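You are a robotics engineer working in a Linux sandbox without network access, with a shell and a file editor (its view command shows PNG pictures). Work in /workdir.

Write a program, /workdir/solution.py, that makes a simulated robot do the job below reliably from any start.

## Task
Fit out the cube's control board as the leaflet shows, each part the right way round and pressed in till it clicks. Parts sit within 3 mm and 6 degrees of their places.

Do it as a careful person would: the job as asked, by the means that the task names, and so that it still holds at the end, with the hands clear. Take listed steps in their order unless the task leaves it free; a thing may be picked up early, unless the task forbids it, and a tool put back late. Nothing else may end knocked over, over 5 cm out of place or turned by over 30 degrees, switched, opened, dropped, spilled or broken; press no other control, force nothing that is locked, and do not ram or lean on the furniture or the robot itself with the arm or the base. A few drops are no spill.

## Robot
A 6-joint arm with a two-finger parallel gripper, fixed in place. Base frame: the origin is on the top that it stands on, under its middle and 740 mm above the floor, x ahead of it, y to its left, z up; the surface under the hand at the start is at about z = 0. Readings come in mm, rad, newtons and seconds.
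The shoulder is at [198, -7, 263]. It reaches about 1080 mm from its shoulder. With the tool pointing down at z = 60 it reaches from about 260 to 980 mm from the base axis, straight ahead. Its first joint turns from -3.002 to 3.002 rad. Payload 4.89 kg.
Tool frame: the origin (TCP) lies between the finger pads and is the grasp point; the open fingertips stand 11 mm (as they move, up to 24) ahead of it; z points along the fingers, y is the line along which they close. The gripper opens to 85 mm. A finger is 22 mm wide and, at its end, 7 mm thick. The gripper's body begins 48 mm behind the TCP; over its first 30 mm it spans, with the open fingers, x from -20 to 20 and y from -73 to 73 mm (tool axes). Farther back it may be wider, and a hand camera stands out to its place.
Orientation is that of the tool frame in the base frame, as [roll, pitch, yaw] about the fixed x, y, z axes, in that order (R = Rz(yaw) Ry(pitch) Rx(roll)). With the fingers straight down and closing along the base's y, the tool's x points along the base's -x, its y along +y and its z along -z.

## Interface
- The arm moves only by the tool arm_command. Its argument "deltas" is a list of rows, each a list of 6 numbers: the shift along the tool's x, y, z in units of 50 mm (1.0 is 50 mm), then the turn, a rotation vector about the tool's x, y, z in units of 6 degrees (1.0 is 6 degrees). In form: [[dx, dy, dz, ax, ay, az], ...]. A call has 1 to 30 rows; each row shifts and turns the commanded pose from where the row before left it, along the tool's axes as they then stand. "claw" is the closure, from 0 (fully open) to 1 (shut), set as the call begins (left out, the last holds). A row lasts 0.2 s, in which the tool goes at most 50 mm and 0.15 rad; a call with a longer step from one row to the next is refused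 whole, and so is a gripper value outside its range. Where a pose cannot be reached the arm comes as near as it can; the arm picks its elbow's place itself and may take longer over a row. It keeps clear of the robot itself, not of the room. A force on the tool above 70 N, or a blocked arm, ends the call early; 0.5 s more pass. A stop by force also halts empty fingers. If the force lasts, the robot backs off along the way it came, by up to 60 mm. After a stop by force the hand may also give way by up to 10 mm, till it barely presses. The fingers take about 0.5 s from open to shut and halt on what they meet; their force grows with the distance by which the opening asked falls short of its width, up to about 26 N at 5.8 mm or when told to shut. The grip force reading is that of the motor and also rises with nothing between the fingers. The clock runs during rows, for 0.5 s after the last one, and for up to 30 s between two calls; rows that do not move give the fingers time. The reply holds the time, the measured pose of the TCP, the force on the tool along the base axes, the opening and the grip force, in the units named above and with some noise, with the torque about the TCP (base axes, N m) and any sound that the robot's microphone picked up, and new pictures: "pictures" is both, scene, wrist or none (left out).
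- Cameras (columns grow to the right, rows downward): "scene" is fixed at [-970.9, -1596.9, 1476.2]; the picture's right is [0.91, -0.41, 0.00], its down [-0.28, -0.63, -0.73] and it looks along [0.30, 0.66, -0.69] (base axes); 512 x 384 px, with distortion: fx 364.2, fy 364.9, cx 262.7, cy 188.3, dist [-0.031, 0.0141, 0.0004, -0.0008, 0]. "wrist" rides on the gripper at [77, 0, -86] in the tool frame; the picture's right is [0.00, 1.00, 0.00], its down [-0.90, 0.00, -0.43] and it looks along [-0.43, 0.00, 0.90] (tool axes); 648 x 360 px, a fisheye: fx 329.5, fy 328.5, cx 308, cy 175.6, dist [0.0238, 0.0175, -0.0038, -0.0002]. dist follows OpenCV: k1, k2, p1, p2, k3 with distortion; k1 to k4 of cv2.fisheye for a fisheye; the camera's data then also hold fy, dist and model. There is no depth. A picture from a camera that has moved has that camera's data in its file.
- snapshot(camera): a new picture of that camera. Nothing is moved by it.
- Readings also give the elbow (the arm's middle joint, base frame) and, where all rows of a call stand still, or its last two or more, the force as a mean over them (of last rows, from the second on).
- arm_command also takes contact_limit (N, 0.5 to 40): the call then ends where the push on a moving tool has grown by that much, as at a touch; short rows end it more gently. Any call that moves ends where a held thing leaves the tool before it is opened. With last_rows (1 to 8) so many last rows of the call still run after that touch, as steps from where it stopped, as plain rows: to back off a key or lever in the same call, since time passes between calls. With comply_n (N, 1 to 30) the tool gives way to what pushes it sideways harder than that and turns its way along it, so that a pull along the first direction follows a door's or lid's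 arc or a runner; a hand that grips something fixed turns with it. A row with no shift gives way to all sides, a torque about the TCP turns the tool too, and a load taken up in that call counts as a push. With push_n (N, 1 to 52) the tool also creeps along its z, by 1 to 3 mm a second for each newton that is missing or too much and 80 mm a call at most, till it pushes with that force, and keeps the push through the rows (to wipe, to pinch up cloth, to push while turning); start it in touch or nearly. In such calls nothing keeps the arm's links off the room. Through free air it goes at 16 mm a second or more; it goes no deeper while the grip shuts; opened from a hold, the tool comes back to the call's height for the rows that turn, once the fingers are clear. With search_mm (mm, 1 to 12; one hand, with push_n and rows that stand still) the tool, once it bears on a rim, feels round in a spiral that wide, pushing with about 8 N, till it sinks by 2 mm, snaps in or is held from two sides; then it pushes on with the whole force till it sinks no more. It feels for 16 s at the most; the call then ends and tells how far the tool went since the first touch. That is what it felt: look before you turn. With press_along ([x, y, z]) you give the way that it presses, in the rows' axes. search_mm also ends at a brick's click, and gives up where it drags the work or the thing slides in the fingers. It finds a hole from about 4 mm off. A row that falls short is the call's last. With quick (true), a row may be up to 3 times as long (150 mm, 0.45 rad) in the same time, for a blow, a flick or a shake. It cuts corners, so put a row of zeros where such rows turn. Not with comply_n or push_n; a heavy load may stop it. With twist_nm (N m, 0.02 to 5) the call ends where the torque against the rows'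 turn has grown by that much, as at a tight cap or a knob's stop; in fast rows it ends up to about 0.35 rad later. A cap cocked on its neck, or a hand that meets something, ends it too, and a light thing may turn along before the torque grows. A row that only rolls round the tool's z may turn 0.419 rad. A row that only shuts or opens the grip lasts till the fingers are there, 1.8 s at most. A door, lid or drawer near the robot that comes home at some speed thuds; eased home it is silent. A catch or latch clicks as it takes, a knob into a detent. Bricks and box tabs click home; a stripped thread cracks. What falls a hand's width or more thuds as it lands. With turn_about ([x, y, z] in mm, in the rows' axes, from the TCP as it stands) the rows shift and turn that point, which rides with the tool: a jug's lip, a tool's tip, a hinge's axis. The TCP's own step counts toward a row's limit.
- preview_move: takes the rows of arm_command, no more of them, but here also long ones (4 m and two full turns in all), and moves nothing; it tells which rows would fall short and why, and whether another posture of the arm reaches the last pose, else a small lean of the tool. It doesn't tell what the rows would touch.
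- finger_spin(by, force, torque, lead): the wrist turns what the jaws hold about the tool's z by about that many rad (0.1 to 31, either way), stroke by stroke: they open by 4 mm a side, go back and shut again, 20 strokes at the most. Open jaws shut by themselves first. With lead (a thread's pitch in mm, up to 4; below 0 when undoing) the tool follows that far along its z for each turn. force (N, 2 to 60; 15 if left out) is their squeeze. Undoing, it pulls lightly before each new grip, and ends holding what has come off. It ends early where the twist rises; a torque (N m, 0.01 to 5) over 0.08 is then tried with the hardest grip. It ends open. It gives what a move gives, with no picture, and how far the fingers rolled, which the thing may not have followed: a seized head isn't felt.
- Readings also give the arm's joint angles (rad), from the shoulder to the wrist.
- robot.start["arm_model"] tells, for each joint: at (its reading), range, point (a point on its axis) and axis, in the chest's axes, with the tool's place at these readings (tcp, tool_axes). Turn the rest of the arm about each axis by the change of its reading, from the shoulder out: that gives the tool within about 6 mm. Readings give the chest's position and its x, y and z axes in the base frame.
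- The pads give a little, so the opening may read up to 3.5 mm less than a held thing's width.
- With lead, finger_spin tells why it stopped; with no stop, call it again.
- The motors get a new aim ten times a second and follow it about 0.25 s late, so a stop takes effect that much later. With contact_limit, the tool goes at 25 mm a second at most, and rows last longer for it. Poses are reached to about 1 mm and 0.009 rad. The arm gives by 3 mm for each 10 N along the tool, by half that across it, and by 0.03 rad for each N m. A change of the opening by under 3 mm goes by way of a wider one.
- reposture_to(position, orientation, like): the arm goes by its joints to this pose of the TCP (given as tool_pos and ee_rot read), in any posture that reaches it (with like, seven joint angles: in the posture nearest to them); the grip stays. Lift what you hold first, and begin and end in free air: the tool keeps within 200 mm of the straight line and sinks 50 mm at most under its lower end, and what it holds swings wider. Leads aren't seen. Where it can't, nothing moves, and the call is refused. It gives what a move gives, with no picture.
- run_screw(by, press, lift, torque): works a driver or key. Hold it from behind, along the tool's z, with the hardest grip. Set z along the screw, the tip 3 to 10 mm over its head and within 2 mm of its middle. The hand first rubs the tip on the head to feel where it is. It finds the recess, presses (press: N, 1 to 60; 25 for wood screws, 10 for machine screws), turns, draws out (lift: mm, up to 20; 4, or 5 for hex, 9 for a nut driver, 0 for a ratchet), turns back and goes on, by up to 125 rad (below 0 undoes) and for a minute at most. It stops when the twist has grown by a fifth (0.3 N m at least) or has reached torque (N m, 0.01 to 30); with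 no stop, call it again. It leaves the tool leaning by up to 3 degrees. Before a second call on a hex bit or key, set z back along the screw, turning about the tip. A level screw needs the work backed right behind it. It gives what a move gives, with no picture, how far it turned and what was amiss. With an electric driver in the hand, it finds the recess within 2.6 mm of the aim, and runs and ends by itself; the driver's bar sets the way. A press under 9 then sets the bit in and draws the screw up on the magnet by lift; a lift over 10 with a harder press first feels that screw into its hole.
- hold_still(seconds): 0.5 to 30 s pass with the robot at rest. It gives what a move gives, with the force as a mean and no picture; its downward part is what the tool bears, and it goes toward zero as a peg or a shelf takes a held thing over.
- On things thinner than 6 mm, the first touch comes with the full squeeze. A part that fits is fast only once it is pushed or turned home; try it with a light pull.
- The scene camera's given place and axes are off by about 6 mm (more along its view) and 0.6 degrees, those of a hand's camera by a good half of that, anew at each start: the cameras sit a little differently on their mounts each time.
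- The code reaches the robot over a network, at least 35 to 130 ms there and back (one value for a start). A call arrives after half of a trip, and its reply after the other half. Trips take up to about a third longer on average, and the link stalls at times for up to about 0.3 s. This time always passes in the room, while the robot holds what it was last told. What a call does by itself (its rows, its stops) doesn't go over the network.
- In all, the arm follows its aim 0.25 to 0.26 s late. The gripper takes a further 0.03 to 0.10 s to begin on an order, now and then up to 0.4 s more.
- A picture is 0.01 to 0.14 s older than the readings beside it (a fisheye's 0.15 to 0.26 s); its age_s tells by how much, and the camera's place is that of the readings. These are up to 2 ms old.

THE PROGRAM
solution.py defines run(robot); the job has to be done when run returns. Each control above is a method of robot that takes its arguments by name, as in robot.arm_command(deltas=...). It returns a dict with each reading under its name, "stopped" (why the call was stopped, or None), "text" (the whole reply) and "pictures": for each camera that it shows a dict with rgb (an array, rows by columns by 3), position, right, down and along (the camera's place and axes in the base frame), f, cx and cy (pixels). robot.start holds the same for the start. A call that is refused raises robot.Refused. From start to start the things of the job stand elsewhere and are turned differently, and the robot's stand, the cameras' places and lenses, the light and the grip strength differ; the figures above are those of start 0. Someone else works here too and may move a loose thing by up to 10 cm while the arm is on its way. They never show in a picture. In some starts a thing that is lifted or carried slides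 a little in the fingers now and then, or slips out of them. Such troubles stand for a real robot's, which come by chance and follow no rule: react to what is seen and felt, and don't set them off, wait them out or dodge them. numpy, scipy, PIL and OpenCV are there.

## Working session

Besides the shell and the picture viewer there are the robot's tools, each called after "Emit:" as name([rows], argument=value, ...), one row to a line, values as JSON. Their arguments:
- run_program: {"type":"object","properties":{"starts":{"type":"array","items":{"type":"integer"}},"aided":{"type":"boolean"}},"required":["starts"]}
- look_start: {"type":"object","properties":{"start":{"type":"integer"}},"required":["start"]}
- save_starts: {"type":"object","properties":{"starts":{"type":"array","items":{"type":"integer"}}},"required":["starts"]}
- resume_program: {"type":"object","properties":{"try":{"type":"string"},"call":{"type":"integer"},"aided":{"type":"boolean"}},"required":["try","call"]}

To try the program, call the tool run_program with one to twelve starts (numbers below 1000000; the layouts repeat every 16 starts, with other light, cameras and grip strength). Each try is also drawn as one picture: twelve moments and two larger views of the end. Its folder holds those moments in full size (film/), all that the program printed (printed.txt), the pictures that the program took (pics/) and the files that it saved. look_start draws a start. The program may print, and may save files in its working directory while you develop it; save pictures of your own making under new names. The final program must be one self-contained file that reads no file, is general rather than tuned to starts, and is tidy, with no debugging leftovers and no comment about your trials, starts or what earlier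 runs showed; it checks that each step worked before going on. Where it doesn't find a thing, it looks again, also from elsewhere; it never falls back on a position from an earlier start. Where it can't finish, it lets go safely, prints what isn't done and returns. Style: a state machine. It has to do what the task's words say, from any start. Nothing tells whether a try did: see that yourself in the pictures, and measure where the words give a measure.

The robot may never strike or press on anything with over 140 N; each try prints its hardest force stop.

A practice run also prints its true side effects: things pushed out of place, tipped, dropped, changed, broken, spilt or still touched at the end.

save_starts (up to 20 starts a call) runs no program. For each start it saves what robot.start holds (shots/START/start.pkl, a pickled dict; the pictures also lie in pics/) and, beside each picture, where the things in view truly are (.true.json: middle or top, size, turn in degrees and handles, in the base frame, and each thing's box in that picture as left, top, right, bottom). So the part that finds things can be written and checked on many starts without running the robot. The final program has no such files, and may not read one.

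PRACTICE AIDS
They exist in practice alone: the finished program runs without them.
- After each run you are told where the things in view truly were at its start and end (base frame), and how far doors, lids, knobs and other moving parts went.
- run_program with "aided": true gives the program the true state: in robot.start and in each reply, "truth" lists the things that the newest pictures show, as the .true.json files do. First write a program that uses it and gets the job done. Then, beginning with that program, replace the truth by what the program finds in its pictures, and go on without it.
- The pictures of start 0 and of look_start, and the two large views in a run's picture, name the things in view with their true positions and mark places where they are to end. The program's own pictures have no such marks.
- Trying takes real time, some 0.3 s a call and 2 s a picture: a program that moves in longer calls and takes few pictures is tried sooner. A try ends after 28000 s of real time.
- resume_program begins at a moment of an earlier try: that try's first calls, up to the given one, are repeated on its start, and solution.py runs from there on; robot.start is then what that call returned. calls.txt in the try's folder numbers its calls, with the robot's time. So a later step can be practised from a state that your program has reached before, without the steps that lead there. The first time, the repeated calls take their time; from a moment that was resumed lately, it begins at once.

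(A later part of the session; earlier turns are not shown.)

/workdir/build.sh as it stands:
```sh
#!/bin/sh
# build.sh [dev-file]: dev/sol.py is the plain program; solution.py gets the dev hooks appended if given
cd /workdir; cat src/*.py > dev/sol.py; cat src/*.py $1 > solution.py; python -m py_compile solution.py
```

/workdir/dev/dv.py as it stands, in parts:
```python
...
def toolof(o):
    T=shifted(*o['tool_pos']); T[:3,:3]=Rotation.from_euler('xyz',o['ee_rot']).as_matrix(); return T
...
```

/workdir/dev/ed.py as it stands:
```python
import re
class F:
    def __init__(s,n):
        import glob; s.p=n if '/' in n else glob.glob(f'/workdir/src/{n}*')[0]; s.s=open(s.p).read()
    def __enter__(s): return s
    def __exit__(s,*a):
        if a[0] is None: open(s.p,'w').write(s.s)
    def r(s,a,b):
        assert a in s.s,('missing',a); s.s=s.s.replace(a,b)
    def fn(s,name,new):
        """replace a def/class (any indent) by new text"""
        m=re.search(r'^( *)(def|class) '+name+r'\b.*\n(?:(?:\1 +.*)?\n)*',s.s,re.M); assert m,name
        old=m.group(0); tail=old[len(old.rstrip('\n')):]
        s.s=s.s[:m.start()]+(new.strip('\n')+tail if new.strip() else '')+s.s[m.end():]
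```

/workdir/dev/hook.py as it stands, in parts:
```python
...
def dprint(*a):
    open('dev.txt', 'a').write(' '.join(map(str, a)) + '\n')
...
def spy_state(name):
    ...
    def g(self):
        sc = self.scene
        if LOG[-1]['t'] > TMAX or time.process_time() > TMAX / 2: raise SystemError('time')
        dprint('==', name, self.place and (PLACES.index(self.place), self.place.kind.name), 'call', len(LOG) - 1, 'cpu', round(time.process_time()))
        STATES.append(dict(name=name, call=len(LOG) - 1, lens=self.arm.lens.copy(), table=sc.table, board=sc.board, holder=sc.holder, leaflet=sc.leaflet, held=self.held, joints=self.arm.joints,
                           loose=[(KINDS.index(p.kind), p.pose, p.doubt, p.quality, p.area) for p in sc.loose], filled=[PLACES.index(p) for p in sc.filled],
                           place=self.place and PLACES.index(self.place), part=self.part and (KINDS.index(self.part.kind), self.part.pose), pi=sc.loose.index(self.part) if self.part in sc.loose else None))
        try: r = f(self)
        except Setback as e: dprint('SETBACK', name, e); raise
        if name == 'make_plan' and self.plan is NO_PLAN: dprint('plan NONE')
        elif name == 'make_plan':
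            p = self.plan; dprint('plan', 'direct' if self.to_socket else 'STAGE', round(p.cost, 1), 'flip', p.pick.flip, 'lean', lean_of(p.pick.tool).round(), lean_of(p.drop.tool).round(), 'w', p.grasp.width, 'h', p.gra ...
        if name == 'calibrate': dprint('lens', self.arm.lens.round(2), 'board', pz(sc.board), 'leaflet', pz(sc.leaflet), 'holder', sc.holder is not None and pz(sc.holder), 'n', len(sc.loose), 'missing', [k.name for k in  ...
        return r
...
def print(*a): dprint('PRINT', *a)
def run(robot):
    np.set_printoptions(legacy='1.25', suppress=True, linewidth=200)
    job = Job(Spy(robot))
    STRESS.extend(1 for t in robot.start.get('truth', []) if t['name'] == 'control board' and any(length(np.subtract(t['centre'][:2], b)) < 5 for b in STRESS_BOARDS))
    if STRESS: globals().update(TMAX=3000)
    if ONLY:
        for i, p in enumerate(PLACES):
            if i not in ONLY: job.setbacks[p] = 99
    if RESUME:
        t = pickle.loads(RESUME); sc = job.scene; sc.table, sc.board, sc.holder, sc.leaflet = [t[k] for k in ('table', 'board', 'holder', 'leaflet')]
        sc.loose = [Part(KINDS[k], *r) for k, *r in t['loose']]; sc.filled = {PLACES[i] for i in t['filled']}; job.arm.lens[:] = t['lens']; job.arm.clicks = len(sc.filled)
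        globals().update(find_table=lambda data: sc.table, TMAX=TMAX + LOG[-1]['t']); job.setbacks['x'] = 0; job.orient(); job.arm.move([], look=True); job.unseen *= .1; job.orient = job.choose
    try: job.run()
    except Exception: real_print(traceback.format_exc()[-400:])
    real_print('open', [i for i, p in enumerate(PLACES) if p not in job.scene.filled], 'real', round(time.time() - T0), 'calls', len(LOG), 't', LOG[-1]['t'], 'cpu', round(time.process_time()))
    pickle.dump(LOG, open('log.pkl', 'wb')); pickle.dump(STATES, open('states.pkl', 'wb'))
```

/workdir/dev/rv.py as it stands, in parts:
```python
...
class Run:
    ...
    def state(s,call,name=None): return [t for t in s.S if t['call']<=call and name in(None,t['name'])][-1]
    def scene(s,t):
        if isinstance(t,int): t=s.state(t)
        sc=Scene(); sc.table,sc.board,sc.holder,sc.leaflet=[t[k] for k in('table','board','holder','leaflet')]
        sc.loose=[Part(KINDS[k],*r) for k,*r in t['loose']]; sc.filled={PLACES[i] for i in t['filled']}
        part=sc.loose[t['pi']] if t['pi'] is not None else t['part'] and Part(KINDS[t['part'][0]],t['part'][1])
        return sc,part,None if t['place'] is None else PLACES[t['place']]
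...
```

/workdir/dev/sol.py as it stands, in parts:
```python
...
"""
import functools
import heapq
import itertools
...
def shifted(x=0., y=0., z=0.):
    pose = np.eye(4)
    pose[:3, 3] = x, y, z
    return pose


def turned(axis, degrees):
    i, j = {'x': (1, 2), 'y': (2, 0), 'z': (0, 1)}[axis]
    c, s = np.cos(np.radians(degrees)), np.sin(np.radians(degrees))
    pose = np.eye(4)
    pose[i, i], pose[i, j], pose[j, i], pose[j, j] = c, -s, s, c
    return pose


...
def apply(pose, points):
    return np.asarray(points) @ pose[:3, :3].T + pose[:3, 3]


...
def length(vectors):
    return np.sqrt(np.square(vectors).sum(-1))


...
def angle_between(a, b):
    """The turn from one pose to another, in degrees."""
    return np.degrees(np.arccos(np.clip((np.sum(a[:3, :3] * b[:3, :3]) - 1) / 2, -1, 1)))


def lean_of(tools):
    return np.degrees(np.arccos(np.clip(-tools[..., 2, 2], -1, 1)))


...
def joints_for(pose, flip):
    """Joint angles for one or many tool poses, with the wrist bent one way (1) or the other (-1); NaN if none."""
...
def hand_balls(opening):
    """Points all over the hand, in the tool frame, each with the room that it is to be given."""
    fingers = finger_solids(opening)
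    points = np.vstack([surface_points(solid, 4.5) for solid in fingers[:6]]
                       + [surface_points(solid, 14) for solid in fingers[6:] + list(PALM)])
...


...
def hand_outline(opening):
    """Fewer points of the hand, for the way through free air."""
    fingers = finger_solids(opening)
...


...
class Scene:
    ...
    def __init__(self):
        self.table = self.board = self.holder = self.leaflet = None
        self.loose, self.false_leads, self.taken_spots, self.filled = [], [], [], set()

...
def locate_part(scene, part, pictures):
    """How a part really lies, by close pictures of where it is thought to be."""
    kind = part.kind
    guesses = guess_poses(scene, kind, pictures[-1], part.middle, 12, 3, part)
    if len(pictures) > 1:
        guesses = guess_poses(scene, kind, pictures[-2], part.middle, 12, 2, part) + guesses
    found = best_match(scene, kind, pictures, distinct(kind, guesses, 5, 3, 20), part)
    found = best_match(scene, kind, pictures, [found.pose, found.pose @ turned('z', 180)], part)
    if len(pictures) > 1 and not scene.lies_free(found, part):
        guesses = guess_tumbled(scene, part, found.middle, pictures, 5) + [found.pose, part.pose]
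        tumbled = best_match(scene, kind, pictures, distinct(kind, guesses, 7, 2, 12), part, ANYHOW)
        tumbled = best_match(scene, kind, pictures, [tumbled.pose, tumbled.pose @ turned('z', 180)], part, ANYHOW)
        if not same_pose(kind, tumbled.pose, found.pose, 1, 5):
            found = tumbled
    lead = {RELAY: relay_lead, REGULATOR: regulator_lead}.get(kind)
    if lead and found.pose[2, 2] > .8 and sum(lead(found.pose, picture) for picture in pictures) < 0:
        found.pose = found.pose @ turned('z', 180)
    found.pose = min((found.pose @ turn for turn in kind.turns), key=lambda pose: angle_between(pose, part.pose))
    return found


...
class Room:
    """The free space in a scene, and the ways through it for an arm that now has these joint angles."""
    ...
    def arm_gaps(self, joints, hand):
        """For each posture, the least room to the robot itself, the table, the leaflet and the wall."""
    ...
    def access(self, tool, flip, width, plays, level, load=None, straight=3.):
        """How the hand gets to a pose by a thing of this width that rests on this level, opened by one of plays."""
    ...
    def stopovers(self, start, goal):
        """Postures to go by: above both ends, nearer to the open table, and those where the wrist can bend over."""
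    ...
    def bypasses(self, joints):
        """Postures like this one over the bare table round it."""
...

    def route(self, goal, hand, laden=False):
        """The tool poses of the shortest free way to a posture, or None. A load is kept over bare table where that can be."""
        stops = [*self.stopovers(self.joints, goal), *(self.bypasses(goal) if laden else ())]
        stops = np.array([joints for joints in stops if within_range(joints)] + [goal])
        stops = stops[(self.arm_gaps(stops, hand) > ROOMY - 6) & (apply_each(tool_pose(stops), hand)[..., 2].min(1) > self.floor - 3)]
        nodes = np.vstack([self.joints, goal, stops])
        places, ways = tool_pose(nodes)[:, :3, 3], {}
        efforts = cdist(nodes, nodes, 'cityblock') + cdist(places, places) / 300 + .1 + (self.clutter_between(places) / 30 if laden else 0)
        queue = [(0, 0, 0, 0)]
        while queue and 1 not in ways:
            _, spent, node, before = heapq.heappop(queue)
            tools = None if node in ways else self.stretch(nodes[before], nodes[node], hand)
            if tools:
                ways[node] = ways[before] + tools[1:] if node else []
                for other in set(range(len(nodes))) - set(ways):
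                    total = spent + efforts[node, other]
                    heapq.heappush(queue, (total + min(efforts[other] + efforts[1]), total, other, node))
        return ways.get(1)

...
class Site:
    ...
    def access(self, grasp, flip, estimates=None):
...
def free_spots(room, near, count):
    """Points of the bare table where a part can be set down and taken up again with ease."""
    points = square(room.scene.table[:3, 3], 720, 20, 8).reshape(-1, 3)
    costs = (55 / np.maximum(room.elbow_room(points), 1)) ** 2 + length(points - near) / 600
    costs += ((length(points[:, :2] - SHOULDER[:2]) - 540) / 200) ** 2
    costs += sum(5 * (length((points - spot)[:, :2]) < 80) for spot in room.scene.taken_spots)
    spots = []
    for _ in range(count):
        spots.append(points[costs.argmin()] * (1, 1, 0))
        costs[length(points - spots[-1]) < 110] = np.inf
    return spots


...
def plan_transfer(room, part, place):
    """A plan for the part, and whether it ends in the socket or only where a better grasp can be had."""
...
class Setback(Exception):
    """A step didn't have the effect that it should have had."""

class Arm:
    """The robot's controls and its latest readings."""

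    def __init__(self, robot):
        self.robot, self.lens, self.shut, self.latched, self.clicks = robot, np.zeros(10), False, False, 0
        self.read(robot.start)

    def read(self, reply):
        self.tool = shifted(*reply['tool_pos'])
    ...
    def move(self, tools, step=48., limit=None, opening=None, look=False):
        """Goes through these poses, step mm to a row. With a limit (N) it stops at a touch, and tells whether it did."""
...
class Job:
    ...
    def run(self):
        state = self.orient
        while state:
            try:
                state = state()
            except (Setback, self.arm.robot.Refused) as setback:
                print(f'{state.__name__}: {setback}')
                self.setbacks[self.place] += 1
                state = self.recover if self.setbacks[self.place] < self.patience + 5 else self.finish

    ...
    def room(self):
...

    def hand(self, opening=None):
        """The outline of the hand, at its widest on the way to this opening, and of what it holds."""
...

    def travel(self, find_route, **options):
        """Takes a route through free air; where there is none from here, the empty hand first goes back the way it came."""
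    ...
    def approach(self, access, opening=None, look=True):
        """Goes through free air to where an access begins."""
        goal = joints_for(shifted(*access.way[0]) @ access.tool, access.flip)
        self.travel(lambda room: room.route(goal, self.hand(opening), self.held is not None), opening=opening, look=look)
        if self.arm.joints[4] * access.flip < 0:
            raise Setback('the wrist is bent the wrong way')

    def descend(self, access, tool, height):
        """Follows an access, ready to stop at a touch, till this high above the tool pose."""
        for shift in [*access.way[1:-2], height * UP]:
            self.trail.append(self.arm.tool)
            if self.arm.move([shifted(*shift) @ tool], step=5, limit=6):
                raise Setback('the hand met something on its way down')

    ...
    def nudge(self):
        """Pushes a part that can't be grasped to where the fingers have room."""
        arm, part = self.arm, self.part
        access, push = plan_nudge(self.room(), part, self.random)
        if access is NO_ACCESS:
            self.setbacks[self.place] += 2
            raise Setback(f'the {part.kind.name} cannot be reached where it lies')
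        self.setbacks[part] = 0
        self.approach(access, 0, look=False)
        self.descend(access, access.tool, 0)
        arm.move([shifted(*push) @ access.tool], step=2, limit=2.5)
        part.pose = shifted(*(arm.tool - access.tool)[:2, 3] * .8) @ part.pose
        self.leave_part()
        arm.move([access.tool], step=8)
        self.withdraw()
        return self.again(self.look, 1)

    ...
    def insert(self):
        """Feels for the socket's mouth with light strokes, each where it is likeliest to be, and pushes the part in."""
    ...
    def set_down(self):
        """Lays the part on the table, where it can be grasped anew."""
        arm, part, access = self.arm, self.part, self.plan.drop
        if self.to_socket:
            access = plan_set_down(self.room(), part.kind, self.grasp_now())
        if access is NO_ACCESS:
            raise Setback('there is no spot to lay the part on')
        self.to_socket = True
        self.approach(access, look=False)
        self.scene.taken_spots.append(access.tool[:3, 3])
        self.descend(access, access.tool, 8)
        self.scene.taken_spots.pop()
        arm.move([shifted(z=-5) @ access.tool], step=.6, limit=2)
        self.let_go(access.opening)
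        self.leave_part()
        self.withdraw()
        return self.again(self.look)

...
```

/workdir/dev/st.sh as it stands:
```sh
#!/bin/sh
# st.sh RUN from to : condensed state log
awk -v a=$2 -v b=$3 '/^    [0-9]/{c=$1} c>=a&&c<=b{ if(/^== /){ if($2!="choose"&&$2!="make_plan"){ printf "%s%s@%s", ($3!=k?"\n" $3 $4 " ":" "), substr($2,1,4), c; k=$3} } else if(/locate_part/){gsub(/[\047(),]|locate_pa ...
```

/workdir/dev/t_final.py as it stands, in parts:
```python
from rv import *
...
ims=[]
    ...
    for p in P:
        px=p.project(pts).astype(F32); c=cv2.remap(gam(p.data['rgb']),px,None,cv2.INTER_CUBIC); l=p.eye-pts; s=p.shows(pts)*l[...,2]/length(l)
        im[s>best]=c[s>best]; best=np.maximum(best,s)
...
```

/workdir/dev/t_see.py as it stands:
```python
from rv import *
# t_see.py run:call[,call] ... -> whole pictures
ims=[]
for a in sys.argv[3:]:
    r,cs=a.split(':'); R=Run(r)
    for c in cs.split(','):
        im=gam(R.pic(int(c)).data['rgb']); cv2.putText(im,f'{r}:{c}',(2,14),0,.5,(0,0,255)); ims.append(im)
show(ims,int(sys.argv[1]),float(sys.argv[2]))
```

```bash
cd /workdir/dev; sed -i 's/s=p.shows(pts)\*/s=p.sample(pts)[1]*/' t_final.py; python t_final.py 028 0 12; cd ..; L() { awk -v A=$2 -v B=$3 '/^    [0-9]/{c=$1} c>=A&&c<=B' runs/028_start$1/dev.txt | grep -v '^PRINT\|== choose' | cut -c1-${4:-140}; echo ...; }; L 22 29 37; grep -n -B14 -A14 ' pop' runs/028_start25/dev.txt | grep -v PRINT | cut -c1-140
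```

```text
    29 138.6 3  [286.2, -502.2, 74.9] [1.2, 0.6, 1.0] w 0.0    
== look (1, 'gyro') call 29 cpu 37
    30 143.3 20  [255.7, -146.5, 107.5] [0.27, 0.67, -0.22] w 85.4 PIC   
   locate_part ([228.1, -177.9, 6.7], -114.5, 'tilt', 0, 'q', 0.66, 1)
== make_plan (1, 'gyro') call 30 cpu 38
plan direct 2.4 flip 1 lean 15.0 15.0 w 25.8 h 6.5 open 39.8 32.8 way 3 3
== pick (1, 'gyro') call 30 cpu 38
    31 149.0 20  [230.6, -179.1, 84.8] [0.1, -0.39, 0.07] w 39.4 PIC   
   locate_part ([228.2, -177.8, 6.7], -114.3, 'tilt', 0, 'q', 0.67, 2)
    32 152.8 10 L6 [229.8, -179.0, 36.4] [-0.2, 0.0, 0.2] w 39.4    
    33 154.2 4 L3 [230.0, -179.0, 31.9] [0.0, 0.3, 0.4] w 39.4    
    34 155.4 2  [230.0, -179.0, 31.8] [-0.17, 0.01, -0.08] w 0.0    
SETBACK pick the fingers did not close on the part
== recover (1, 'gyro') call 34 cpu 40
    35 156.7 4  [231.2, -179.0, 85.9] [0.3, -0.1, -0.2] w 0.0    
== look (1, 'gyro') call 35 cpu 40
    36 160.0 13  [227.8, -223.9, 104.4] [0.24, 0.18, 0.22] w 85.5 PIC   
   locate_part ([207.2, -181.6, 9.8], 28.5, 'tilt', 48, 'q', -0.93, 1)
SETBACK look the gyro is not where it was seen
== recover (1, 'gyro') call 36 cpu 41
== search (1, 'gyro') call 36 cpu 41
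    37 163.7 10  [268.7, -192.1, 137.4] [0.34, -0.07, 0.31] w 85.5 PIC   
== search (1, 'gyro') call 37 cpu 41
...
324-   locate_part ([220.9, 236.5, 12.5], -48.3, 'tilt', 0, 'q', 0.58, 2)
325-    154 549.3 10 L6 [217.3, 239.9, 31.6] [1.4, 0.0, 0.2] w 50.0    
326-    155 550.6 4 L3 [218.3, 240.4, 27.9] [0.2, 0.4, 0.5] w 50.0    
327-    156 552.3 2  [218.0, 241.3, 27.9] [0.15, 0.22, 0.2] w 36.3    
328-== lift (6, 'driver') call 156 cpu 134
329-    157 553.6 4  [217.9, 239.5, 80.1] [-0.3, -0.5, 0.0] w 36.3    
330-== carry (6, 'driver') call 157 cpu 134
331-    158 559.3 23  [413.2, 5.0, 81.4] [-0.11, -0.16, 0.34] w 36.3 PIC   
332-   slide_in_hand 0.0
333-   track_board [0.1, -0.4, 0.0, 0.0, 0.0, 0.2]
334-== insert (6, 'driver') call 158 cpu 135
335-    159 561.5 5 L6 [411.1, 4.7, 56.1] [0.4, 0.4, -0.2] w 36.3    
336-    160 565.1 16 L12 [411.3, 4.6, 44.2] [-1.3, 2.2, 4.0] w 36.3  stopped in row 15 snap 
337-== release (6, 'driver') call 160 cpu 135
338:    161 567.2 2  [411.4, 4.7, 45.0] [0.13, 0.15, 0.4] w 43.0   pop 
339-    162 568.7 5  [412.7, 6.3, 81.3] [0.15, 0.13, -0.11] w 43.0 PIC   
340-   stands_in_socket True
341-== press (6, 'driver') call 162 cpu 135
342-    163 571.2 8  [415.6, 1.8, 77.0] [0.4, -0.3, 0.3] w 0.1    
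343-    164 571.9 1 L6 [415.4, 1.2, 75.3] [-0.7, 0.0, 0.3] w 0.1    
344-    165 574.7 11 L4 [416.1, 1.1, 65.6] [0.8, -0.3, 1.3] w 0.1  stopped in row 11 snap 
345-    166 575.6 2  [415.0, 2.2, 76.2] [0.5, -0.3, 0.4] w 0.1    
347-== choose (6, 'driver') call 166 cpu 136
348-== look (7, 'driver') call 166 cpu 136
349-    167 581.7 27  [197.6, 181.2, 70.8] [-0.18, 0.37, -0.25] w 85.0 PIC   
350-   locate_part ([175.9, 155.9, 12.5], 147.6, 'tilt', 0, 'q', 0.55, 1)
351-== make_plan (7, 'driver') call 167 cpu 137
352-plan STAGE 1.5 flip 1 lean 25.0 25.0 w 27.8 h 2.5 open 41.8 41.8 way 3 3
```

View /workdir/pics/a.png

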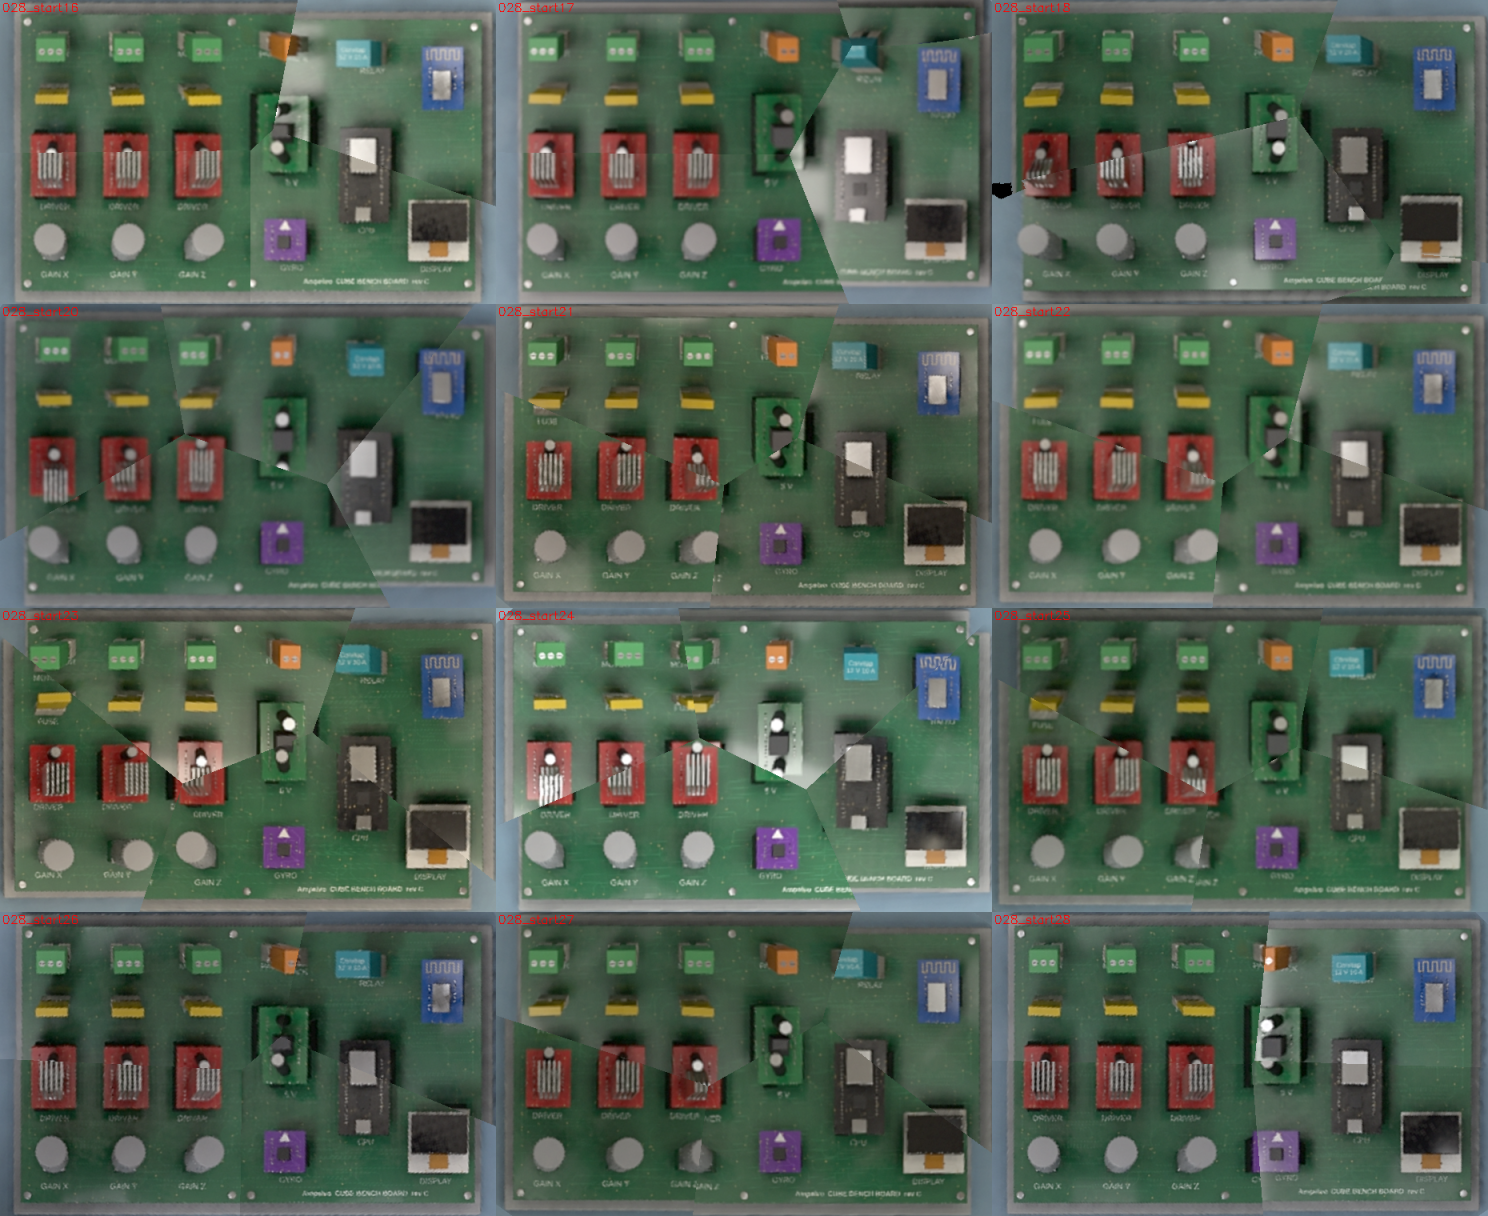

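```bash
cd /workdir; S() { sh dev/st.sh 028_start$1 $2 $3 | tr '\n' ' ' | cut -c1-${4:-420}; echo; }; S 16 190 202; S 16 363 376; S 20 297 310; S 21 143 156; S 17 78 135 1500; S 24 272 300 900; S 24 92 125 900;  S 26 124 150 700;  S 26 320 345 500; awk '/^    [0-9]/{c=$1} c>=330&&c<=334' runs/028_start24/dev.txt | cut -c1-250 | grep -v '^PRINT\|== choose' | head
```

```text
 (8,'fuse') rele@190 !release the fuse does not stand in its! reco@192 look@192 { [347.7 -323.1 25.8] 85.4 89 q 0.5 1} look@193 { [343.4 -328.6 31.6] 89.4 2 q 0.72 2} look@194 { [343.7 -328.8 31.7] 90.0 1 q 0.67 3} pres@195 (9,'fuse') look@200 { [376.2 -700.1 2.1] 126.6 86 q 0.68 1} <direct 6.7 40.0/46.0> pick@201 

 (16,'knob') rele@363 !release the knob does not stand in its! reco@365 look@365 { [245.7 -328.0 32.5] -94.1 0 q 0.36 1} look@366 { [248.4 -328.1 36.1] -87.6 3 q 0.34 2} look@367 { [248.3 -328.2 36.0] -74.0 2 q 0.31 3} pres@368 (17,'knob') look@372 { [425.6 -715.1 7.9] 10.7 0 q 0.6 1} <direct 0.8 0.0/0.0> pick@373 { [425.7 -714.9 7.9] 7.2 0 q 0.62 2} 

 (16,'knob') rele@297 !release the knob does not stand in its! reco@299 look@299 { [356.0 241.2 32.5] -36.1 0 q 0.34 1} look@300 { [358.1 241.6 35.7] -32.3 3 q 0.35 2} look@301 { [357.9 241.5 35.7] -32.8 2 q 0.34 3} pres@302 (17,'knob') look@306 { [848.4 489.2 7.9] 1.8 0 q 0.66 1} <direct 0.9 5.0/5.0> pick@308 { [848.1 489.1 7.9] 4.6 0 q 0.64 2} 

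 (8,'fuse') rele@143 !release the fuse does not stand in its! reco@145 look@145 { [463.0 -14.8 26.7] 134.2 86 q 0.28 1} look@146 { [461.9 -17.4 32.9] 132.6 5 q 0.6 2} look@147 { [462.0 -17.6 33.0] 132.4 5 q 0.56 3} pres@148 (9,'fuse') look@153 { [831.0 -389.1 2.1] 12.1 86 q 0.67 1} <STAGE 1.6 0.0/0.0> pick@154 { [831.1 -389.1 2.1] 12.0 86 q 0.71 2} 

 (3,'display') lift@78 carr@79 !carry stopped in row 28: the held thin! reco@80 sear@81 look@82 { [332.7 507.4 24.1] 170.2 0 q 0.51 1} look@83 { [332.9 504.6 28.7] 171.1 17 q 0.68 2} look@84 { [332.9 504.6 28.6] 171.2 17 q 0.68 3} <direct 1.7 5.0/13.0> pick@85 { [332.8 504.7 28.7] 171.1 18 q 0.68 4} lift@90 carr@91 slide2.0 inse@92 rele@94 (4,'radio') look@96 { [349.6 857.0 7.2] 6.7 0 q 0.73 1} <direct 0.6 0.0/0.0> pick@98 { [349.8 857.1 7.2] 6.3 0 q 0.73 2} lift@103 carr@104 inse@106 rele@108 (5,'driver') look@111 { [309.8 617.0 12.5] 3.3 0 q 0.59 1} <direct 1.0 10.0/10.0> pick@112 { [309.6 617.2 12.5] 3.3 0 q 0.6 2} lift@116 carr@117 inse@118 rele@120 (6,'driver') look@122 { [393.5 637.9 12.5] -12.2 0 q 0.59 1} <direct 1.0 10.0/10.0> pick@123 { [393.5 638.1 12.5] -12.1 0 q 0.6 2} lift@127 carr@128 inse@129 rele@131 (7,'driver') look@133 { [305.8 705.4 12.5] 76.0 0 q 0.51 1} <direct 1.0 10.0/10.0> pick@134 { [305.7 705.6 12.5] 76.0 0 q 0.51 2} 

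 (15,'orange look@273 { [100.4 -420.0 6.9] -85.3 90 q 0.75 1} <direct 11.7 45.0/45.0> pick@274 !pick there is no free way! reco@275 look@275 { [100.7 -420.1 6.9] -85.5 90 q 0.74 1} look@276 { [100.7 -420.1 6.9] -85.2 90 q 0.72 2} <direct 11.7 45.0/45.0> pick@277 !pick there is no free way! reco@278 look@278 { [100.4 -420.0 6.9] -85.2 90 q 0.74 1} look@279 { [100.7 -420.1 6.9] -85.3 90 q 0.73 2} <direct 11.7 45.0/45.0> pick@280 !pick there is no free way! reco@281 look@281 { [100.6 -419.8 6.9] -85.2 90 q 0.75 1} look@282 { [100.7 -419.8 6.9] -85.2 90 q 0.73 2} <direct 11.7 45.0/45.0> nudg@283 push0,-62 look@289 { [100.0 -427.6 6.9] -84.9 90 q 0.79 1} <direct 10.4 45.0/45.0> pick@290 { [100.1 -427.7 6.9] -84.8 90 q 0.64 2} lift@297 carr@298 inse@300 

 !carry stopped in row 16: the held thin! (6,'driver') reco@93 sear@94 look@95 { [591.4 -317.1 11.6] -7.4 118 q 0.46 1} <STAGE 1.5 15.0/28.0> pick@96 { [591.0 -317.1 11.6] -7.4 118 q 0.37 2} lift@101 set_@102 look@108 { [610.8 -138.9 14.2] 90.1 75 q 0.14 1} look@109 { [610.7 -138.8 14.2] 90.2 75 q 0.25 2} look@110 { [610.7 -138.8 14.2] 90.1 75 q 0.26 3} <direct 2.6 40.0/35.0> pick@111 { [610.7 -138.8 14.2] 90.1 75 q 0.26 4} lift@116 carr@117 inse@119 rele@121 (7,'driver') look@123 { [688.8 -415.3 12.5] -89.1 0 q 0.57 1} <direct 1.0 10.0/10.0> pick@124 { [688.8 -415.3 12.5] -89.1 0 q 0.58 2} 

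 slide1.0 (8,'fuse') inse@124 !insert stopped in row 5: the held thin! reco@125 sear@127 look@128 { [366.6 -268.4 26.7] -84.5 86 q 0.39 1} look@129 { [363.5 -270.2 36.0] -85.6 19 q 0.64 2} look@130 { [363.5 -270.2 35.9] -85.5 18 q 0.68 3} <direct 1.0 18.0/0.0> pick@131 { [363.7 -270.2 35.6] -85.8 16 q 0.7 4} lift@135 carr@136 inse@137 rele@141 pres@143 (9,'fuse') look@148 { [408.9 -776.9 2.1] -105.6 86 q 0.65 1} <direct 5.7 55.0/31.0> pick@149 

 (16,'knob') lift@320 carr@321 slide6.5 !carry the part has slid too far in the! reco@323 set_@325 look@330 { [111.0 -489.6 7.9] -113.3 0 q 0.56 1} look@331 { [110.8 -489.5 7.9] -100.3 0 q 0.56 2} <direct 0.8 0.0/0.0> pick@332 { [110.9 -489.6 7.9] -98.0 0 q 0.58 3} lift@336 carr@337 inse@338 rele@340 pres@342 

    330 1277.7 19  [67.6, -521.4, 105.3] [-0.57, -0.14, 0.07] w 85.4 PIC   
   locate_part ([68.4, -569.5, 7.9], -0.2, 'tilt', 0, 'q', 0.57, 1)
== make_plan (18, 'knob') call 330 cpu 355
plan direct 2.3 flip -1 lean 20.0 20.0 w 18.2 h 2.5 open 32.2 25.2 way 3 3
== pick (18, 'knob') call 330 cpu 355
    331 1282.0 12  [68.6, -566.7, 84.0] [0.42, -0.02, -0.03] w 32.2 PIC   
   locate_part ([68.3, -569.6, 7.9], -14.6, 'tilt', 0, 'q', 0.58, 2)
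    332 1285.2 11 L6 [67.9, -565.6, 50.6] [-0.4, 0.5, -0.4] w 32.2    ['row 8 (row 8: joint 6 at its end (1 is at the shoulder); short by 6.0 mm and 0.035 rad)']
SETBACK pick the arm fell short of a pose
== recover (18, 'knob') call 332 cpu 356
```

```bash
cd /workdir; grep -n -B8 'plan_nudge' runs/028_start17/dev.txt | grep 'plan\|locate' | cut -c1-150; for r in 16 17 18 20 21 22 23 24 25 26 27 28; do echo -n "$r: "; awk '/^== set_down/{printf "%s", $3}' runs/028_start$r/dev.txt | tr -d '('; echo; done; cd dev; python - <<'EOF'
from rv import *
R=Run('028_start24')
for c in (331,332,333): print(c,R.L[c]['joint angles'])
t=R.state(274,'make_plan'); sc,part,place=R.scene(t); room=Room(sc,t['joints'],part); p,_=plan_transfer(room,part,place); a=p.pick
g=joints_for(shifted(*a.way[0])@a.tool,a.flip); print(t['joints'].round(2),g.round(2),a.way,a.flip,room.arm_gaps(np.array([t['joints'],g]),hand_outline(85)),room.arm_gaps(g[None],hand_outline(a.opening)),a.tool.round(2))
EOF
```

```text
53-   locate_part ([565.0, 687.1, 6.6], 105.3, 'tilt', 0, 'q', 0.72, 1)
54-== make_plan (1, 'gyro') call 28 cpu 39
55-plan NONE
57:   plan_nudge [-62.   0.   0.]
67-   locate_part ([560.4, 686.3, 6.6], 105.8, 'tilt', 0, 'q', 0.74, 1)
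68-== make_plan (1, 'gyro') call 36 cpu 43
69-plan NONE
71:   plan_nudge [-62.   0.   0.]
79-   locate_part ([554.3, 688.2, 6.7], 101.2, 'tilt', 0, 'q', 0.67, 1)
80-== make_plan (1, 'gyro') call 42 cpu 47
81-plan NONE
83:   plan_nudge [-62.   0.   0.]
16: 2,2,2,2,2,2,2,2,11,11,15,
17: 10,11,15,15,
18: 10,13,15,
20: 9,11,15,
21: 9,10,11,12,12,15,
22: 1,8,11,13,15,
23: 10,
24: 6,8,11,
25: 0,0,7,9,9,11,15,
26: 11,13,15,15,16,
27: 13,
28: 11,11,12,15,
331 [-1.833, 0.66, 0.0, 1.618, -0.524, -1.485, 2.897]
332 [-1.81, 0.712, 0.0, 1.628, -0.452, -1.541, 3.061]
333 [-1.834, 0.66, 0.0, 1.614, -0.527, -1.485, 2.901]
[-1.81  0.3   2.41  2.71  1.57 -0.77] [-2.2   0.88  1.73 -1.11 -1.01  0.69] [array([ 0.,  0., 52.]), array([0., 0., 4.]), array([0., 0., 0.])] -1 [26.   11.07] [11.07] [[  -0.7    -0.08    0.7    79.57]
 [  -0.06    1.      0.06 -421.71]
 [  -0.71   -0.     -0.71   27.46]
 [   0.      0.      0.      1.  ]]
```

```bash
cd /workdir; L() { awk -v A=$2 -v B=$3 '/^    [0-9]/{c=$1} c>=A&&c<=B' runs/$1/dev.txt | grep -v '^PRINT\|== choose' | cut -c1-${4:-140}; echo ...; }; L 028_start17 29 48 | grep '^    [0-9]'; L 028_start24 284 288; cd dev; python - <<'EOF'
from rv import *
R=Run('028_start17')
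for c in (32,33,38,39): print(c,apply(toolof(R.L[c]),hand_balls(0)[0])[:,2].min().round(1), lean_of(toolof(R.L[c])).round(), R.L[c]['stopped'])
EOF
python t_see.py 2 1 028_start17:28,42
```

```text
    29 152.2 28  [439.7, 627.8, 106.6] [-0.4, 0.0, 0.4] w 0.0    
    30 158.4 28  [555.2, 689.8, 89.6] [0.7, 0.2, 0.7] w 0.0    
    31 159.4 2  [576.7, 693.9, 88.9] [0.1, 0.6, 0.1] w 0.0    
    32 162.3 11 L6 [576.0, 695.9, 36.8] [0.4, -0.1, -0.2] w 0.0    
    33 164.4 28 L2.5 [564.9, 695.0, 37.5] [-0.4, 0.6, 0.5] w 0.0  stopped in row 8:  
    34 165.5 2  [576.6, 694.5, 35.4] [0.2, 0.2, -1.0] w 0.0    
    35 166.9 4  [576.4, 693.2, 89.3] [0.6, -0.4, 0.6] w 0.0    
    36 171.8 21  [524.6, 681.7, 109.4] [0.31, 0.1, 0.19] w 85.0 PIC   
    37 178.2 7  [582.2, 676.8, 85.6] [0.6, 0.2, 0.9] w 0.0    
    38 181.0 11 L6 [580.8, 675.3, 34.3] [-1.0, 0.4, 0.7] w 0.0    
    39 183.8 28 L2.5 [563.3, 675.9, 33.7] [0.6, -1.1, 0.8] w 0.0  stopped in row 11  
    40 185.0 3  [581.1, 676.3, 33.6] [0.7, 0.2, 0.7] w 0.0    
    41 186.4 4  [582.7, 676.9, 85.9] [-0.3, 1.7, -0.4] w 0.0    
    42 189.5 12  [491.1, 699.3, 98.2] [0.21, -0.01, 0.11] w 85.1 PIC   
    43 195.6 11  [572.9, 684.3, 88.1] [0.9, 0.5, -0.2] w 0.1    
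    44 198.4 11 L6 [572.1, 684.0, 33.9] [-0.3, 0.1, 0.1] w 0.1    
    45 203.4 28 L2.5 [533.1, 684.0, 34.4] [0.5, 0.3, 0.5] w 0.1  stopped in row 22  
    46 205.0 5  [573.6, 684.5, 34.3] [-0.8, -0.2, -0.7] w 0.1    
    47 206.4 4  [572.2, 684.4, 87.7] [-0.4, -0.1, 0.4] w 0.1    
    48 211.3 21  [492.7, 699.0, 110.5] [0.06, -0.11, 0.26] w 85.2 PIC   
    284 1105.8 28  [101.9, -405.9, 84.2] [-0.2, 0.2, 0.3] w 0.1    
    285 1108.2 9  [99.6, -399.6, 88.3] [0.2, 0.9, -0.4] w 0.1    
    286 1110.9 11 L6 [100.1, -400.0, 35.5] [-0.7, -0.7, 0.5] w 0.1    
    287 1113.5 28 L2.5 [100.9, -416.4, 35.8] [1.5, 0.2, 0.0] w 0.1  stopped in row 10  
    288 1114.6 3  [99.2, -399.8, 35.5] [-1.0, -0.4, 0.3] w 0.1    
...
32 11.0 45.0 None
33 11.7 45.0 stopped in row 8: the force on the tool changed by as much as was asked; the commanded pose now lies on the row's line, as far along as the tool got
38 8.4 30.0 None
39 7.8 30.0 stopped in row 11: the force on the tool changed by as much as was asked; the commanded pose now lies on the row's line, as far along as the tool got
```

```bash
cd /workdir; for r in 027_start4 027_start10 027_start3 028_start16; do awk '/plan_nudge/{p=$2" "$3" "$4} /L6/{a=$5$6$7} /L2.5/{print FILENAME, p, a, "->", $5$6$7, $8$9$10, $13}' runs/$r/dev.txt | cut -c6-150 | sed 's/dev.txt//; s/\([0-9]\.[0-9]\)[0-9]*/\1/g'; done; echo; cat runs/028_*/dev.txt | awk '/ L3 /{n++; if(/stopped/&&!/snap/)s++} END{print n,s}'; cat runs/028_*/dev.txt | awk '/^== /{st=$2} st=="pick"&&/ L3 /{n++; if(/stopped/)s++} END{print "pick L3",n,s}'
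```

```text
027_start4/ [-17.7 3.1 0. [554.5,334.4,46.9] -> [534.7,336.9,46.5] [-0.4,-0.3,-1.7] 
027_start4/ [ 48.4 -28. [521.5,353.2,47.8] -> [567.9,325.5,44.6] [-0.1,-0.8,-0.2] 
027_start4/ [ 48.4 -28. [521.5,353.2,47.8] -> [569.1,324.2,46.4] [-0.6,-0.1,0.0] 
027_start4/ [ 58.2 -21.2 [514.6,339.6,45.0] -> [564.9,320.0,45.7] [-0.5,-0.2,-0.8] 
027_start4/ [ 58.2 -21.2 [514.6,339.6,45.0] -> [574.4,318.1,44.6] [0.0,-0.2,0.2] 
027_start4/ [25.6 -4.5 0. [544.5,332.4,46.2] -> [569.9,328.0,45.0] [0.0,-0.9,0.4] 
027_start4/ [-30. 0. 0.] [569.2,321.4,47.0] -> [540.4,322.4,46.4] [0.3,-0.9,-0.3] 
027_start4/ [-21.2 58.2 0. [438.4,350.2,61.2] -> [422.8,398.3,61.9] [-0.8,-1.1,0.4] 
027_start4/ [-21.2 58.2 0. [438.4,350.2,61.2] -> [416.7,409.0,62.7] [0.4,0.3,-0.3] 
027_start4/ [19. 32.9 0. [516.5,292.4,54.7] -> [531.8,316.4,53.6] [0.7,-0.3,0.0] stopped
027_start4/ [-10.7 61.0 0. [524.4,305.5,53.0] -> [513.4,357.9,54.4] [0.2,0.1,-0.6] 
027_start4/ [-10.7 61.0 0. [524.4,305.5,53.0] -> [514.2,365.3,53.1] [-0.3,0.3,-0.4] 
027_start10/ [-6.1 16.9 0. [396.8,-629.1,39.0] -> [390.7,-612.5,36.0] [-0.6,-0.2,0.5] 
027_start10/ [10.7 61.0 0. [428.8,-499.4,32.6] -> [431.7,-486.0,34.0] [0.0,-0.8,0.6] stopped
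027_start10/ [37.4 6.5 0. [293.8,-348.2,57.6] -> [332.1,-339.1,57.3] [-0.1,-0.1,0.3] 
027_start10/ [-62. 0. 0.] [339.7,-340.2,57.4] -> [326.8,-339.1,56.5] [-0.2,1.1,1.2] stopped
027_start10/ [48. 0. 0.] [302.0,-339.5,58.9] -> [351.3,-338.7,59.7] [-0.4,-0.7,-0.4] 
027_start3/ [-47.4 -39.8 0. [-96.3,-279.8,29.7] -> [-136.0,-315.0,29.6] [0.3,1.0,0.2] 
027_start3/ [-47.4 -39.8 0. [-96.3,-279.8,29.7] -> [-144.3,-320.2,30.9] [-0.3,0.8,0.9] 
028_start16/ [-31. 53.6 0. [454.9,-935.1,32.3] -> [427.5,-886.5,33.9] [0.5,-0.7,-0.1] 
028_start16/ [-31. 53.6 0. [454.9,-935.1,32.3] -> [424.2,-880.0,31.2] [0.2,0.2,0.6] 

303 48
pick L3 238 
```

View /workdir/pics/a.png

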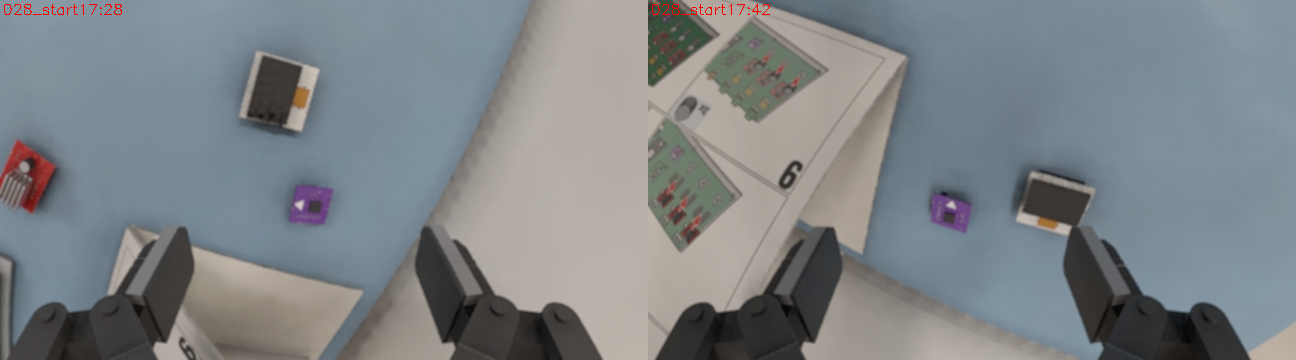

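```bash
cd /workdir/dev; cat > /tmp/e.py <<'EOF'
import sys; sys.path.insert(0,'/workdir/dev')
from ed import F
with F('10') as f:
    f.r("import functools\n", "import contextlib\nimport functools\n")
with F('50') as f:
    f.r("self.loose, self.false_leads, self.taken_spots, self.filled = [], [], [], set()", "self.loose, self.false_leads, self.filled = [], [], set()")
    f.r("""    found.pose = min((found.pose @ turn for turn in kind.turns), key=lambda pose: angle_between(pose, part.pose))
""", """    turns = [turned('z', yaw) for yaw in range(360)] if kind.body.round else kind.turns
    found.pose = min((found.pose @ turn for turn in turns), key=lambda pose: angle_between(pose, part.pose))
""")
with F('70') as f:
    f.r("""    costs += sum(5 * (length((points - spot)[:, :2]) < 80) for spot in room.scene.taken_spots)
""", "")
with F('80') as f:
    f.r('''class Arm:''', '''class Touch(Setback):
    """The hand, or what it holds, met something sooner than was planned."""


class Arm:''')
with F('60') as f:
    f.r('''    def route(self, goal, hand, laden=False):
        """The tool poses of the shortest free way to a posture, or None. A load is kept over bare table where that can be."""
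        stops = [*self.stopovers(self.joints, goal), *(self.bypasses(goal) if laden else ())]
''', '''    def route(self, goal, hand, laden=False, detours=0):
        """The tool poses of the shortest free way to a posture, or None.

        A load is kept over bare table where that can be. Detours are further postures round both ends to go by.
        """
        nearby = np.random.default_rng(0).normal((self.joints, goal), (.15, .15, .15, .3, .3, .3), (detours, 2, 6)).reshape(-1, 6)
        stops = [*self.stopovers(self.joints, goal), *(self.bypasses(goal) if laden else ()), *nearby]
''')
with F('90') as f:
    f.r("""        self.scene.taken_spots.append(access.tool[:3, 3])
        self.descend(access, access.tool, 8)
        self.scene.taken_spots.pop()
        arm.move([shifted(z=-5) @ access.tool], step=.6, limit=2)
""", """        with contextlib.suppress(Touch):  # a part that has slid in the fingers reaches the table early
            self.descend(access, access.tool, 8)
            arm.move([shifted(z=-5) @ access.tool], step=.6, limit=2)
""")
    f.r("raise Setback('the hand met something on its way down')", "raise Touch('the hand met something on its way down')")
    f.r("step=2, limit=2.5)", "step=2, limit=5)")
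    f.r("""        goal = joints_for(shifted(*access.way[0]) @ access.tool, access.flip)
        self.travel(lambda room: room.route(goal, self.hand(opening), self.held is not None), opening=opening, look=look)
""", """        goal, hand, laden = joints_for(shifted(*access.way[0]) @ access.tool, access.flip), self.hand(opening), self.held is not None
        self.travel(lambda room: room.route(goal, hand, laden) or room.route(goal, hand, laden, 60), opening=opening, look=look)
""")
    f.r("""            except (Setback, self.arm.robot.Refused) as setback:
                print(f'{state.__name__}: {setback}')""", """            except Exception as setback:  # also a refused call or a picture that can't be fitted: the hand is made safe first
                print(f'{state.__name__}: {setback}')""")
with F('./hook.py') as f:
    f.r("raise SystemError('time')", "raise KeyboardInterrupt('time')")
    f.r("        except Setback as e: dprint('SETBACK', name, e); raise", "        except Setback as e: dprint('SETBACK', name, e); raise\n        except Exception as e: dprint('SETBACK', name, 'BUG', repr(e)); dprint(traceback.format_exc()); raise")
    f.r("    except Exception: real_print(traceback.format_exc()[-400:])", "    except BaseException: real_print(traceback.format_exc()[-100:])")
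EOF
python /tmp/e.py; cd /workdir; ./build.sh dev/hook.py; cd dev; python - <<'EOF'
from rv import *
import time
R=Run('028_start24')
t=R.state(274,'make_plan'); sc,part,place=R.scene(t); room=Room(sc,t['joints'],part); p,_=plan_transfer(room,part,place); a=p.pick
g=joints_for(shifted(*a.way[0])@a.tool,a.flip)
for n in (0,30,60,150):
    t0=time.time(); r=room.route(g,hand_outline(85),False,n); print(n,r and len(r),round(time.time()-t0,1))
R=Run('027_start10')
t=R.state(202,'make_plan'); sc,part,place=R.scene(t); room=Room(sc,t['joints'],part); p,_=plan_transfer(room,part,place); a=p.drop
t=R.state(209,'set_down'); room.joints=t['joints']; hand=np.vstack([hand_outline(40),apply(t['held'],part.kind.points)])
g=joints_for(shifted(*a.way[0])@a.tool,a.flip); print(room.joints.round(2),g.round(2))
for n in (0,30,60,150):
    t0=time.time(); r=room.route(g,hand,True,n); print(n,r and len(r),round(time.time()-t0,1))
EOF
```

```text
0 None 0.2
30 None 0.3
60 None 0.3
150 86 0.3
[-2.01  0.85  1.42  1.41  1.09  0.38] [-1.41  0.58  2.51  3.59  1.95  0.59]
0 None 1.4
30 43 1.6
60 43 1.8
150 42 1.1
```

```bash
cd /workdir/dev; cat > /tmp/e.py <<'EOF'
import sys; sys.path.insert(0,'/workdir/dev')
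from ed import F
with F('90') as f:
    f.r("room.route(goal, hand, laden, 60)", "room.route(goal, hand, laden, 300)")
EOF
python /tmp/e.py; cd /workdir; ./build.sh dev/hook.py; cd dev; python - <<'EOF'
from rv import *
import time
R=Run('028_start24')
t=R.state(274,'make_plan'); sc,part,place=R.scene(t); room=Room(sc,t['joints'],part); p,_=plan_transfer(room,part,place); a=p.pick
g=joints_for(shifted(*a.way[0])@a.tool,a.flip)
for n in (300,):
    t0=time.time(); r=room.route(g,hand_outline(85),False,n); print(n,r and len(r),round(time.time()-t0,1))
R=Run('027_start3')
t=R.state(622,'make_plan'); sc,part,place=R.scene(t); room=Room(sc,t['joints'],part); p,_=plan_transfer(room,part,place); a=p.pick
g=joints_for(shifted(*a.way[0])@a.tool,a.flip)
for n in (0,300,):
    t0=time.time(); r=room.route(g,hand_outline(85),False,n); print(n,r and len(r),round(time.time()-t0,1))
# slowest planning steps
for d in sorted(glob.glob('/workdir/runs/028_*')):
    L=[l.split() for l in open(d+'/dev.txt') if l.startswith('== ')]
    print(d[-2:],[(a[1],a[2],int(b[-1])-int(a[-1])) for a,b in zip(L,L[1:]) if int(b[-1])-int(a[-1])>24])
EOF
```

```text
300 86 0.6
0 None 0.3
300 None 1.2
16 [('calibrate', 'None', 26)]
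17 []
18 []
20 []
21 []
22 []
23 []
24 []
25 []
26 []
27 []
28 []
```

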